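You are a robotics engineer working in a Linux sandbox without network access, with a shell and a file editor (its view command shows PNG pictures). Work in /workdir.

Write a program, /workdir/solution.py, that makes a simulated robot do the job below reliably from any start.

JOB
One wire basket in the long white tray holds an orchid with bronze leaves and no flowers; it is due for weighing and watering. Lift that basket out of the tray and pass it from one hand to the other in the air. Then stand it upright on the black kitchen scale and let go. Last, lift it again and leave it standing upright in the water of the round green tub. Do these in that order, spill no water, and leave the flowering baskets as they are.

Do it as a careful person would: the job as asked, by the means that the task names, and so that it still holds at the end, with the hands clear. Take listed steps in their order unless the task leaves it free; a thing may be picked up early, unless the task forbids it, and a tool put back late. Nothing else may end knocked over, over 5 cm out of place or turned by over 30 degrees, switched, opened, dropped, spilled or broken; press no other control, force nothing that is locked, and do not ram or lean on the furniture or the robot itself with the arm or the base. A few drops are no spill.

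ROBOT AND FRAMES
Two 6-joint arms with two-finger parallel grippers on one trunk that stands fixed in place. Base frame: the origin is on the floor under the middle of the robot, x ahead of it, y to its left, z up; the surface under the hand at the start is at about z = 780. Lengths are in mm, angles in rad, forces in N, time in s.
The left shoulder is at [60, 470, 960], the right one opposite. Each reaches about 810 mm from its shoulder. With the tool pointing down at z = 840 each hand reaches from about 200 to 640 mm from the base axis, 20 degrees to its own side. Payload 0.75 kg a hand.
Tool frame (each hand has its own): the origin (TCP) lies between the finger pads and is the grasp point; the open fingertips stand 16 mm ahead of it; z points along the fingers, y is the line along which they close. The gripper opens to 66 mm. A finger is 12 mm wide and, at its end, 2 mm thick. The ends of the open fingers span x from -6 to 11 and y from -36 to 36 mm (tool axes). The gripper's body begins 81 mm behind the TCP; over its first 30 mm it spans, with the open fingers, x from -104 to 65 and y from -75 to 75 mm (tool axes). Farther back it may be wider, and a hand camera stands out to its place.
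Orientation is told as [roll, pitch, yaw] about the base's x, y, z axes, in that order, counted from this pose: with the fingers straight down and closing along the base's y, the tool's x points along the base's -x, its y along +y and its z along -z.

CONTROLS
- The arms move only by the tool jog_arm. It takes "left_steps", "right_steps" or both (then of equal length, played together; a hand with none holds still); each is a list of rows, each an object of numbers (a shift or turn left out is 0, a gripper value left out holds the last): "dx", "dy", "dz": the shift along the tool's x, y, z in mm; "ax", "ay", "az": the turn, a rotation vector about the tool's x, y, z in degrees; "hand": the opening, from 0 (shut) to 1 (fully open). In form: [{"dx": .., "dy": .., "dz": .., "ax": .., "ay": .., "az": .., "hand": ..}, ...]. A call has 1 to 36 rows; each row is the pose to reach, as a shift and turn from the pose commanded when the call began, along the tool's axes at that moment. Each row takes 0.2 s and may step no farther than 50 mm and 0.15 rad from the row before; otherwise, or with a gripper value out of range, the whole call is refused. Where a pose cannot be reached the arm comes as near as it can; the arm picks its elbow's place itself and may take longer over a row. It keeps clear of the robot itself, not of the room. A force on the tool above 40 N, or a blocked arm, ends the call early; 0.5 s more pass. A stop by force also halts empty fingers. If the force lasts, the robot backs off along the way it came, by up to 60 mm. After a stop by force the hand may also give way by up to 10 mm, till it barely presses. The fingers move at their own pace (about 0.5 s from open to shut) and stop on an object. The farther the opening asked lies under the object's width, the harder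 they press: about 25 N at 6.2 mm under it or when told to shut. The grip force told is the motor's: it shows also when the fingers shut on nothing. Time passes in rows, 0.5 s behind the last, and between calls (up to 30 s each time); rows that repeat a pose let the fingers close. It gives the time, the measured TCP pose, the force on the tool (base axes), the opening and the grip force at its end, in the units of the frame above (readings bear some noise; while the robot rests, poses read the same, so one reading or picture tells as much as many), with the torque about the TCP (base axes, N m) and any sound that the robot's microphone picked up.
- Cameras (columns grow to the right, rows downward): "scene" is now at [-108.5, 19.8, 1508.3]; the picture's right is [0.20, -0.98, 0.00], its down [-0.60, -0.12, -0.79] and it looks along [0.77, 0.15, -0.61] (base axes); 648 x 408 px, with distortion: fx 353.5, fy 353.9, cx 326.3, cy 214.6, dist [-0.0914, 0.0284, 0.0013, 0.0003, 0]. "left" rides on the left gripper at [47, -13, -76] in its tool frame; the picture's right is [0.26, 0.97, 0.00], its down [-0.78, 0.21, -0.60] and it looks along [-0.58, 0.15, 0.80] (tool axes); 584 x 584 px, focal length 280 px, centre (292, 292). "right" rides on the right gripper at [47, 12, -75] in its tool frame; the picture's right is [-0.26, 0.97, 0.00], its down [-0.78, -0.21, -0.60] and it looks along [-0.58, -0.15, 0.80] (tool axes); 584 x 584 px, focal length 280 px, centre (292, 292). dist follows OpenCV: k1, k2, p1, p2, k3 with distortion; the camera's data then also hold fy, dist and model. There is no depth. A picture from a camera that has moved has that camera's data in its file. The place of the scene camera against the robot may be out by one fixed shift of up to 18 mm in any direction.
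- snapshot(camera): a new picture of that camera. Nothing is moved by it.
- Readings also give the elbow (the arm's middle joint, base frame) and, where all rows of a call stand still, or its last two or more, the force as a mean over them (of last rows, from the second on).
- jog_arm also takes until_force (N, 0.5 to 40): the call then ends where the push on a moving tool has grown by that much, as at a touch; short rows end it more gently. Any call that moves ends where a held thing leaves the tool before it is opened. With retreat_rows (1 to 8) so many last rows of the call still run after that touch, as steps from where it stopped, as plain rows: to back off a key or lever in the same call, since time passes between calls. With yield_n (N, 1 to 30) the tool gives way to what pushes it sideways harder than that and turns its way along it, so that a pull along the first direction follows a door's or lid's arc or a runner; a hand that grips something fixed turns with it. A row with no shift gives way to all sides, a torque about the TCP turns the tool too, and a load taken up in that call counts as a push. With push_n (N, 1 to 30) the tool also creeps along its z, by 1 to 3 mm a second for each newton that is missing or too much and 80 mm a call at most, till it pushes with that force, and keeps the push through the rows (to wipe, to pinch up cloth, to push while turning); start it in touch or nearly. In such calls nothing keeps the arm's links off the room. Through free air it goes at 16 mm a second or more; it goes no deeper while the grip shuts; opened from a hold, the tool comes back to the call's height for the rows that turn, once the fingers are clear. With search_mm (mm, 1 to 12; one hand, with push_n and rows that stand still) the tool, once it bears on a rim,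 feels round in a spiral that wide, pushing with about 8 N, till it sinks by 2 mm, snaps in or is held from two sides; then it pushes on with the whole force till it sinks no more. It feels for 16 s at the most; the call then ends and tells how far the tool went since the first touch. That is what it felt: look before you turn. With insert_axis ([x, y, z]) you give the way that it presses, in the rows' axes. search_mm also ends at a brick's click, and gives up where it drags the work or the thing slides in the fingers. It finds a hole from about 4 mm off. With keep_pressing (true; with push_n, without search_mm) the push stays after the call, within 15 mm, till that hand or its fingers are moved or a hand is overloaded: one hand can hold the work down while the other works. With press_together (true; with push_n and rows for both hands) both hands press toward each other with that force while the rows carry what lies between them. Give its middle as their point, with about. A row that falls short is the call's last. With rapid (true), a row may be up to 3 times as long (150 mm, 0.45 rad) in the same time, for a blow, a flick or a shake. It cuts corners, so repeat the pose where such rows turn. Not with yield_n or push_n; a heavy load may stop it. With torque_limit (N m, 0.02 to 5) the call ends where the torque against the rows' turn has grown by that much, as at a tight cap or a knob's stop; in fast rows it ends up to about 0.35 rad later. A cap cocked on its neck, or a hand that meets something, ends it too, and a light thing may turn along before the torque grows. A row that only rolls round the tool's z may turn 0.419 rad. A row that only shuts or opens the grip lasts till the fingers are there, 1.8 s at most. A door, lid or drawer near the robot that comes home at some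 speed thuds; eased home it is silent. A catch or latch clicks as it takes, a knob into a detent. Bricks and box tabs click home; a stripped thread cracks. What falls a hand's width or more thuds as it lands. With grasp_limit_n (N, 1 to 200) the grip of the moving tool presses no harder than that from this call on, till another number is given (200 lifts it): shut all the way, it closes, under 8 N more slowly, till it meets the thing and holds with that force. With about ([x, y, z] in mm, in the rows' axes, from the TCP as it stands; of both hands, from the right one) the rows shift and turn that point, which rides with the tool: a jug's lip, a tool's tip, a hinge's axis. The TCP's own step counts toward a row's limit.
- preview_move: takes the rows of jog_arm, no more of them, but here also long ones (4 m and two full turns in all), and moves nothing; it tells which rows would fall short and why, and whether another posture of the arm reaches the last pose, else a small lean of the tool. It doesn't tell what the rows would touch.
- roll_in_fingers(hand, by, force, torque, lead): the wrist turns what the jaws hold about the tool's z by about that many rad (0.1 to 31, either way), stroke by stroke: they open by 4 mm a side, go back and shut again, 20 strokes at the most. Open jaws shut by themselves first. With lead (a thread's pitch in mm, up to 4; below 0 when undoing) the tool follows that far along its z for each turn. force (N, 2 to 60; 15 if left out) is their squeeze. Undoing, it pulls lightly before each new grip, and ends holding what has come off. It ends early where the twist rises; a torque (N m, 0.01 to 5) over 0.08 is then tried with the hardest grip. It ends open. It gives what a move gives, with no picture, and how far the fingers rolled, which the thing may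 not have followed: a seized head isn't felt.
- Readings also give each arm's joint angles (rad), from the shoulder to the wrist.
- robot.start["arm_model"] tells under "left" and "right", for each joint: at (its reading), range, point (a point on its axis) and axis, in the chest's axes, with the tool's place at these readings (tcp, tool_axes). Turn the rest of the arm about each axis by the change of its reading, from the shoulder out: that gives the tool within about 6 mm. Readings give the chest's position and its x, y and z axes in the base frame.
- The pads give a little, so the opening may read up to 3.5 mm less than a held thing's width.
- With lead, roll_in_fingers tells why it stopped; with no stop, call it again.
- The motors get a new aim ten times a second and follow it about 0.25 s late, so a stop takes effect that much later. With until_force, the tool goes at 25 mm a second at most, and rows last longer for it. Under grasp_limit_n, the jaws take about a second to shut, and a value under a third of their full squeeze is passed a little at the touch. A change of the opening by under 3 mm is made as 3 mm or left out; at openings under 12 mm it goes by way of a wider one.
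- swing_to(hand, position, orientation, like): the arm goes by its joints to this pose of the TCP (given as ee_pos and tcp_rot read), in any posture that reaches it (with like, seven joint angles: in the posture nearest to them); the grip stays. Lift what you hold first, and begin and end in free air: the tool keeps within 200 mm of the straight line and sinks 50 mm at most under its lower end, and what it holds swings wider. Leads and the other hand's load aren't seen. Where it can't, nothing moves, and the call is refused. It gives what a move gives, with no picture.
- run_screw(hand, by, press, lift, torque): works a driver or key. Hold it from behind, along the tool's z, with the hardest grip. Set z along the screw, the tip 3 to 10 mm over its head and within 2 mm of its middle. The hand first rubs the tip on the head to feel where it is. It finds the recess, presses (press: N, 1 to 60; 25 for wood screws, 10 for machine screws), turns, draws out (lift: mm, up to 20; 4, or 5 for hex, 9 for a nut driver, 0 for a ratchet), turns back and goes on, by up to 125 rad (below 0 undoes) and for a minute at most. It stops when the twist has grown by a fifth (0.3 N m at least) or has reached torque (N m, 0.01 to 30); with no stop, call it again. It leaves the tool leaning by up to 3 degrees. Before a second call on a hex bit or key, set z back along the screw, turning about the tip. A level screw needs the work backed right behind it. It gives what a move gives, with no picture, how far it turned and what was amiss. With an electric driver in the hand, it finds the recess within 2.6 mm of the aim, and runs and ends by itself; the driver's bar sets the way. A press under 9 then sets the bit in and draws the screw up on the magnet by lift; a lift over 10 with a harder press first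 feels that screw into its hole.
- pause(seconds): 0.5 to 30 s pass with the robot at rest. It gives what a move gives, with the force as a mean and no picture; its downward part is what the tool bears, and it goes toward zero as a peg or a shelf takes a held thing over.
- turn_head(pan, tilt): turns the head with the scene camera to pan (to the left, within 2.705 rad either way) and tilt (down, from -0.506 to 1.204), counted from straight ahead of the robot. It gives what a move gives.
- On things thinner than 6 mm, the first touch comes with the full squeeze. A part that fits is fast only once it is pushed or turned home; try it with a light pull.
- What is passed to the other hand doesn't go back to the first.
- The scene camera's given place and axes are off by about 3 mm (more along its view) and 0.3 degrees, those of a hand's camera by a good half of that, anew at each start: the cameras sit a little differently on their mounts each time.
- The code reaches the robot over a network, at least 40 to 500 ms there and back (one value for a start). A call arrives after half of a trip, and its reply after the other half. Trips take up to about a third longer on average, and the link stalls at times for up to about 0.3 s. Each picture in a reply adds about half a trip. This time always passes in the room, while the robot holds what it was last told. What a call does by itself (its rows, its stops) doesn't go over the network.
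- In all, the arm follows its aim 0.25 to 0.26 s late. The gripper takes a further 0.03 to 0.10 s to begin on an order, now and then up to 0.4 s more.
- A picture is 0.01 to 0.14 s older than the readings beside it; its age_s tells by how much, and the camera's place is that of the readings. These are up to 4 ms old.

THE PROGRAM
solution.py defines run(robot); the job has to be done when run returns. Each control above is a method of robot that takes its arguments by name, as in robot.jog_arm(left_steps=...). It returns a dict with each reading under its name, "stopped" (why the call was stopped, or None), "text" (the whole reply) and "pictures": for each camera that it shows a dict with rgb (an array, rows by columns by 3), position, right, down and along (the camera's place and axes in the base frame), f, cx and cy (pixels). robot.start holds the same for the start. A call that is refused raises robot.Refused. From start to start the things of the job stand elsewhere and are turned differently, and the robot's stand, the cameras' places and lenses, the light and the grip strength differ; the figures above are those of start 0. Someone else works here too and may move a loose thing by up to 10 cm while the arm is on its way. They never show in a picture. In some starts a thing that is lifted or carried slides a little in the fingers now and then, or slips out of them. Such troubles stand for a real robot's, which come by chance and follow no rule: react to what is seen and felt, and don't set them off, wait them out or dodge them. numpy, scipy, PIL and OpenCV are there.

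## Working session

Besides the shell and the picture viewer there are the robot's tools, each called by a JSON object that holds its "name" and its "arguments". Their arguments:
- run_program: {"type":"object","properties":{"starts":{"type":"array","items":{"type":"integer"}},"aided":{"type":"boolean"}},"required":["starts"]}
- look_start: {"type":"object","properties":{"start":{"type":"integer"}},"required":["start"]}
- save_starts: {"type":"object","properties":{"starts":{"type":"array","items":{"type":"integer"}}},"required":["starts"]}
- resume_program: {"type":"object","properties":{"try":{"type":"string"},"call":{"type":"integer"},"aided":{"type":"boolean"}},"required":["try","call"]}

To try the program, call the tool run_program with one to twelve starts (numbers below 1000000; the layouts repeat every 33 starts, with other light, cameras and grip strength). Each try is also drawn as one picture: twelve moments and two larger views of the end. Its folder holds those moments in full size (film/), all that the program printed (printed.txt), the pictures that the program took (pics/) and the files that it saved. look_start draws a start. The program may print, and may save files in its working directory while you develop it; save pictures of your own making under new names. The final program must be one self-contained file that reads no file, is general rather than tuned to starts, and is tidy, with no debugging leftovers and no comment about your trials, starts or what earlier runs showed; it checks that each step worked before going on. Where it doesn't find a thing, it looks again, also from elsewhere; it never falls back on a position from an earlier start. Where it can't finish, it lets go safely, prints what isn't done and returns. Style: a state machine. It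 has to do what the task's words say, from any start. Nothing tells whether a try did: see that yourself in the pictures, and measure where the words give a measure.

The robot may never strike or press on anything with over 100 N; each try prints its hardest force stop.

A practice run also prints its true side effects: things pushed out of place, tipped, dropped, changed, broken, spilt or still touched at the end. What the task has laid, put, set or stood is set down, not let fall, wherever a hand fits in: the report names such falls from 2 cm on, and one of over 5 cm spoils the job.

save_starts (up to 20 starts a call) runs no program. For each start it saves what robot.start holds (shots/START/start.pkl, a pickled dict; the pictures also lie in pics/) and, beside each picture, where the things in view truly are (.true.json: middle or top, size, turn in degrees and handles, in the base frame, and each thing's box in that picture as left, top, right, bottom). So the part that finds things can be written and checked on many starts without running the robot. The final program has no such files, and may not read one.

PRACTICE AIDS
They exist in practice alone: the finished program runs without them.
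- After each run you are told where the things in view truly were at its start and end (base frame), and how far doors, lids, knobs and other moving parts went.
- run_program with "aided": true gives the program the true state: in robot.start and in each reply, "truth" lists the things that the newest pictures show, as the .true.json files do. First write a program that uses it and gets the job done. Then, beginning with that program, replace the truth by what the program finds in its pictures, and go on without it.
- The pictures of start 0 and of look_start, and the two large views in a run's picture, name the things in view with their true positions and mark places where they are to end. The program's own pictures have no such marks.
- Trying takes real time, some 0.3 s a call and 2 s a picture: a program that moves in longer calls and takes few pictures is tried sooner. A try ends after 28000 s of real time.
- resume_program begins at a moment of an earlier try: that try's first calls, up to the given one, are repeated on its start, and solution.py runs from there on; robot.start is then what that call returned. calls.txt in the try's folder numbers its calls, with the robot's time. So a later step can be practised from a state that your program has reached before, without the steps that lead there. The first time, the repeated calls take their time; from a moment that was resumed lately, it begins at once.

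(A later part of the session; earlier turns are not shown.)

View /workdir/v/end.png

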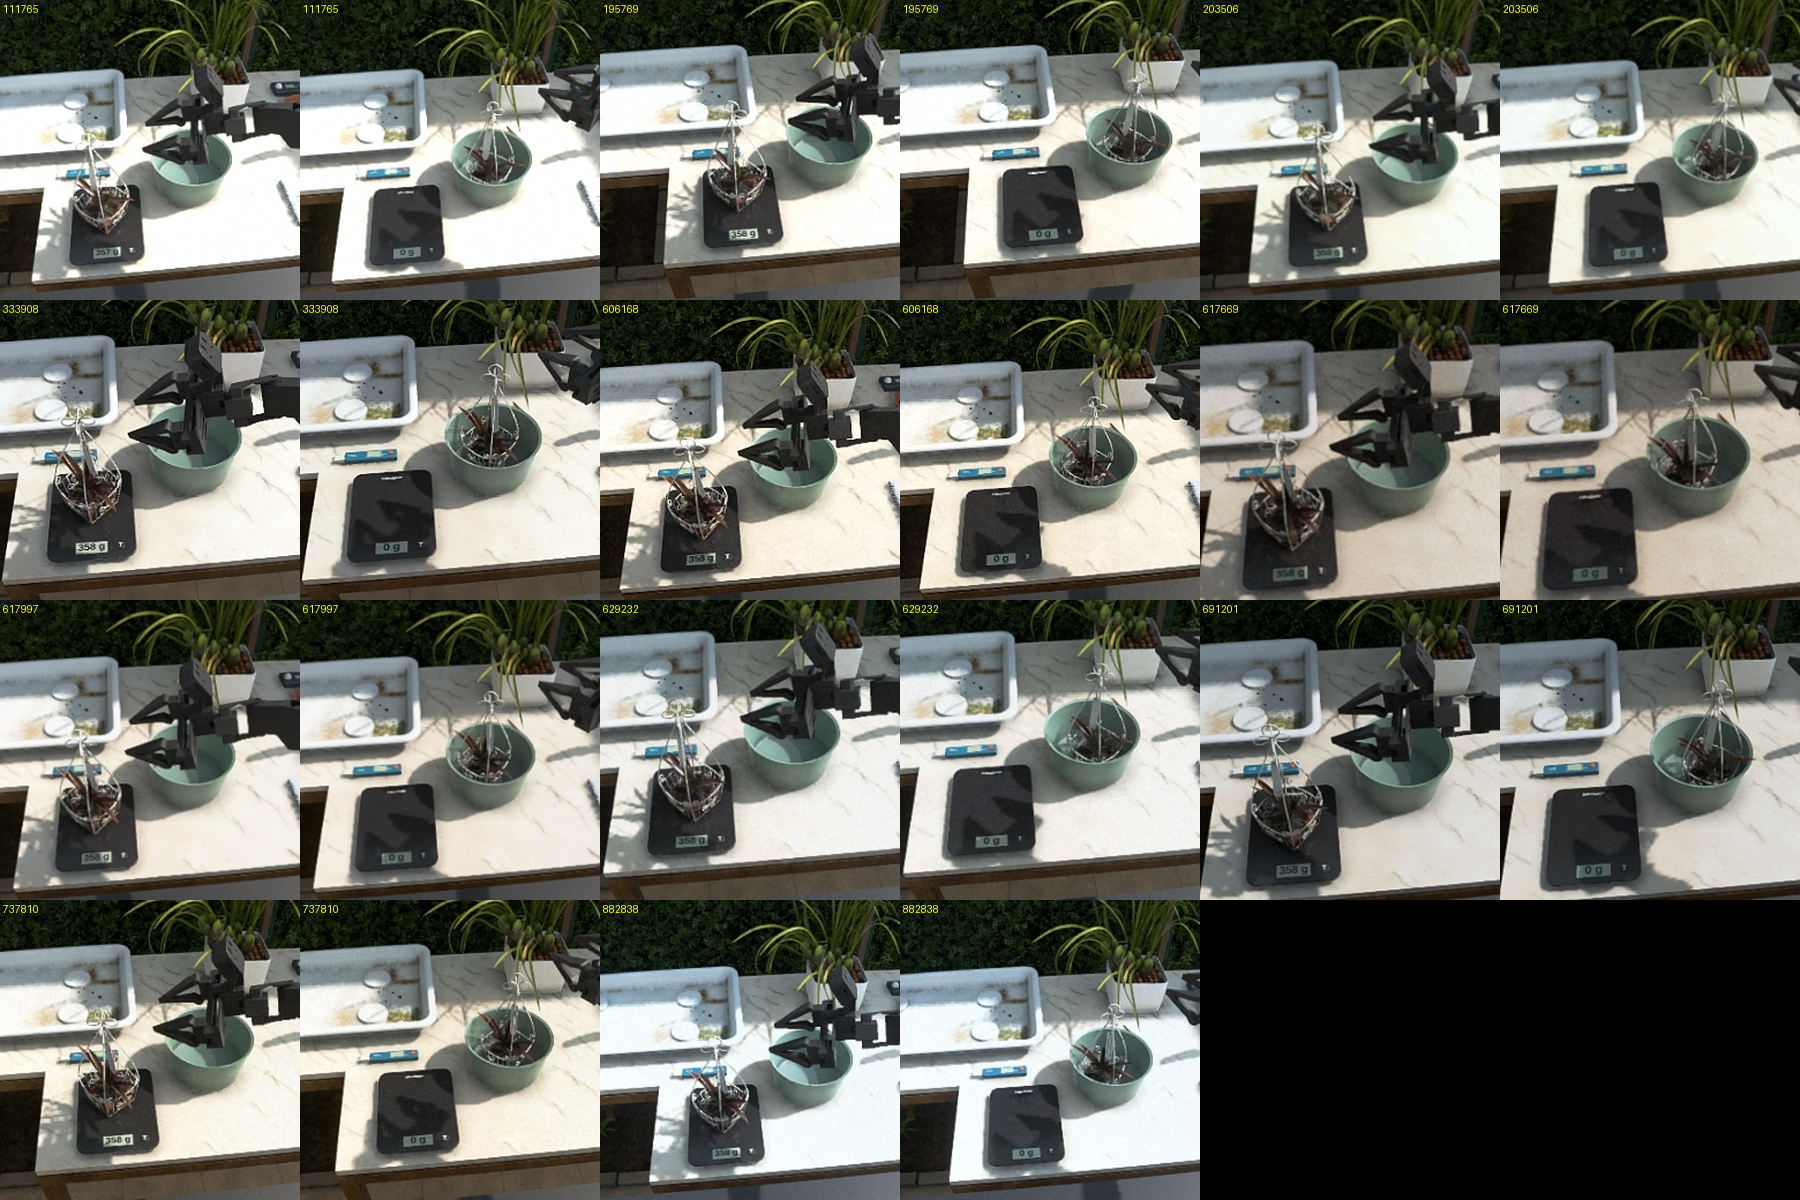

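```bash
cd /workdir && cat endsheet.py; ls runs | tail -25; for d in runs/038*; do echo == $d; ls $d | head; done | head -60
```

```text
import sys,glob,json,numpy as np
from PIL import Image,ImageDraw
run=sys.argv[1];tiles=[];S=300
for d in sorted(glob.glob(f'runs/{run}_start*')):
    pics=sorted(glob.glob(d+'/pics/*scene.png'))
    for p in (pics[-4],pics[-1]):
        im=Image.open(p).convert('RGB').crop((190,60,450,320)).resize((S,S),Image.LANCZOS)
        ImageDraw.Draw(im).text((3,3),d.split('start')[1],fill=(255,255,0));tiles.append(im)
W=6
sheet=Image.new('RGB',(S*W,S*((len(tiles)+W-1)//W)))
for i,t in enumerate(tiles): sheet.paste(t,(S*(i%W),S*(i//W)))
sheet.save('v/end.png')
036_start32
036_start65
036_start98
037_start127696
037_start144319
037_start156318
037_start239405
037_start313472
037_start453567
037_start50713
037_start53929
037_start584991
037_start602281
037_start928624
038_start111765
038_start195769
038_start203506
038_start333908
038_start606168
038_start617669
038_start617997
038_start629232
038_start691201
038_start737810
038_start882838
== runs/038_start111765
calls.txt
film
film.png
pics
printed.txt
solution.py
== runs/038_start195769
calls.txt
film
film.png
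pics
printed.txt
solution.py
== runs/038_start203506
calls.txt
film
film.png
pics
printed.txt
solution.py
== runs/038_start333908
calls.txt
film
film.png
pics
printed.txt
solution.py
== runs/038_start606168
calls.txt
film
film.png
pics
printed.txt
solution.py
== runs/038_start617669
calls.txt
film
film.png
pics
printed.txt
solution.py
== runs/038_start617997
calls.txt
film
film.png
pics
printed.txt
solution.py
== runs/038_start629232
calls.txt
film
film.png
pics
printed.txt
solution.py
== runs/038_start691201
calls.txt
film
film.png
```

```bash
cd /workdir && for s in 617669 606168 111765 203506 195769; do echo "== $s"; cat runs/038_start$s/printed.txt | head -20; grep -n -i -E "stop|force|left the tool" runs/038_start$s/calls.txt | cut -c1-260 | head -12; done; head -5 runs/038_start203506/calls.txt | cut -c1-250; for d in runs/037_* runs/038_*; do cmp -s $d/solution.py solution.py || echo differs $d; done
```

```text
== 617669
The basket has been passed, weighed and stands in the tub.
== 606168
The basket has been passed, weighed and stands in the tub.
== 111765
The basket has been passed, weighed and stands in the tub.
== 203506
lift: the left hand is stopped again and again
The basket has been passed, weighed and stands in the tub.
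== 195769
lift: stopped in row 13 (left hand): the held thing left the tool; the commanded pose is now the measured one
The basket has been passed, weighed and stands in the tub.
1 3.2 s swing_to
2 4.4 s turn_head
3 4.5 s snapshot
4 4.9 s snapshot
5 8.2 s swing_to
```

View /workdir/runs/038_start203506/film.png

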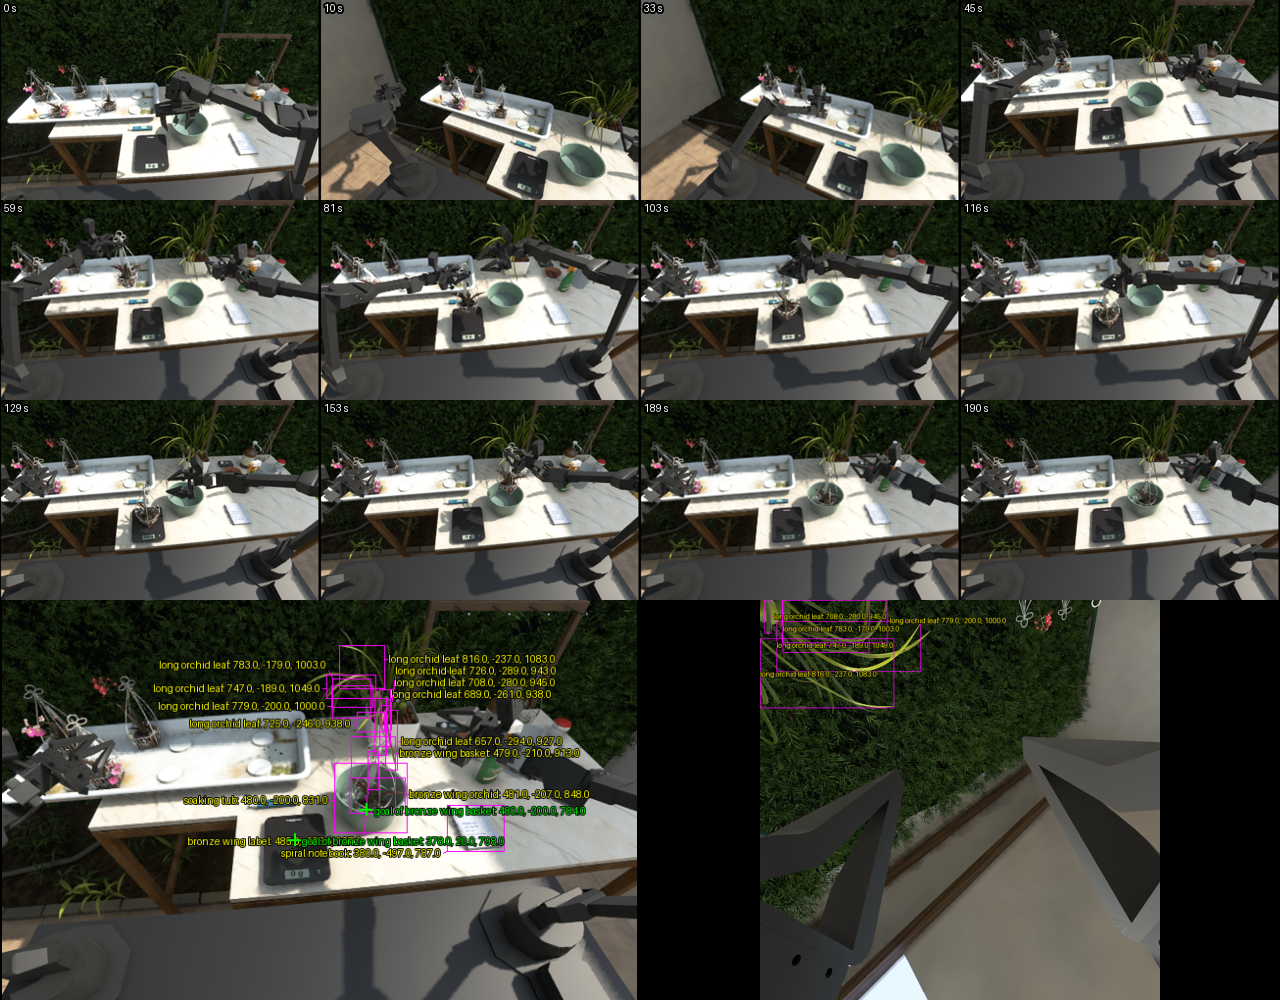

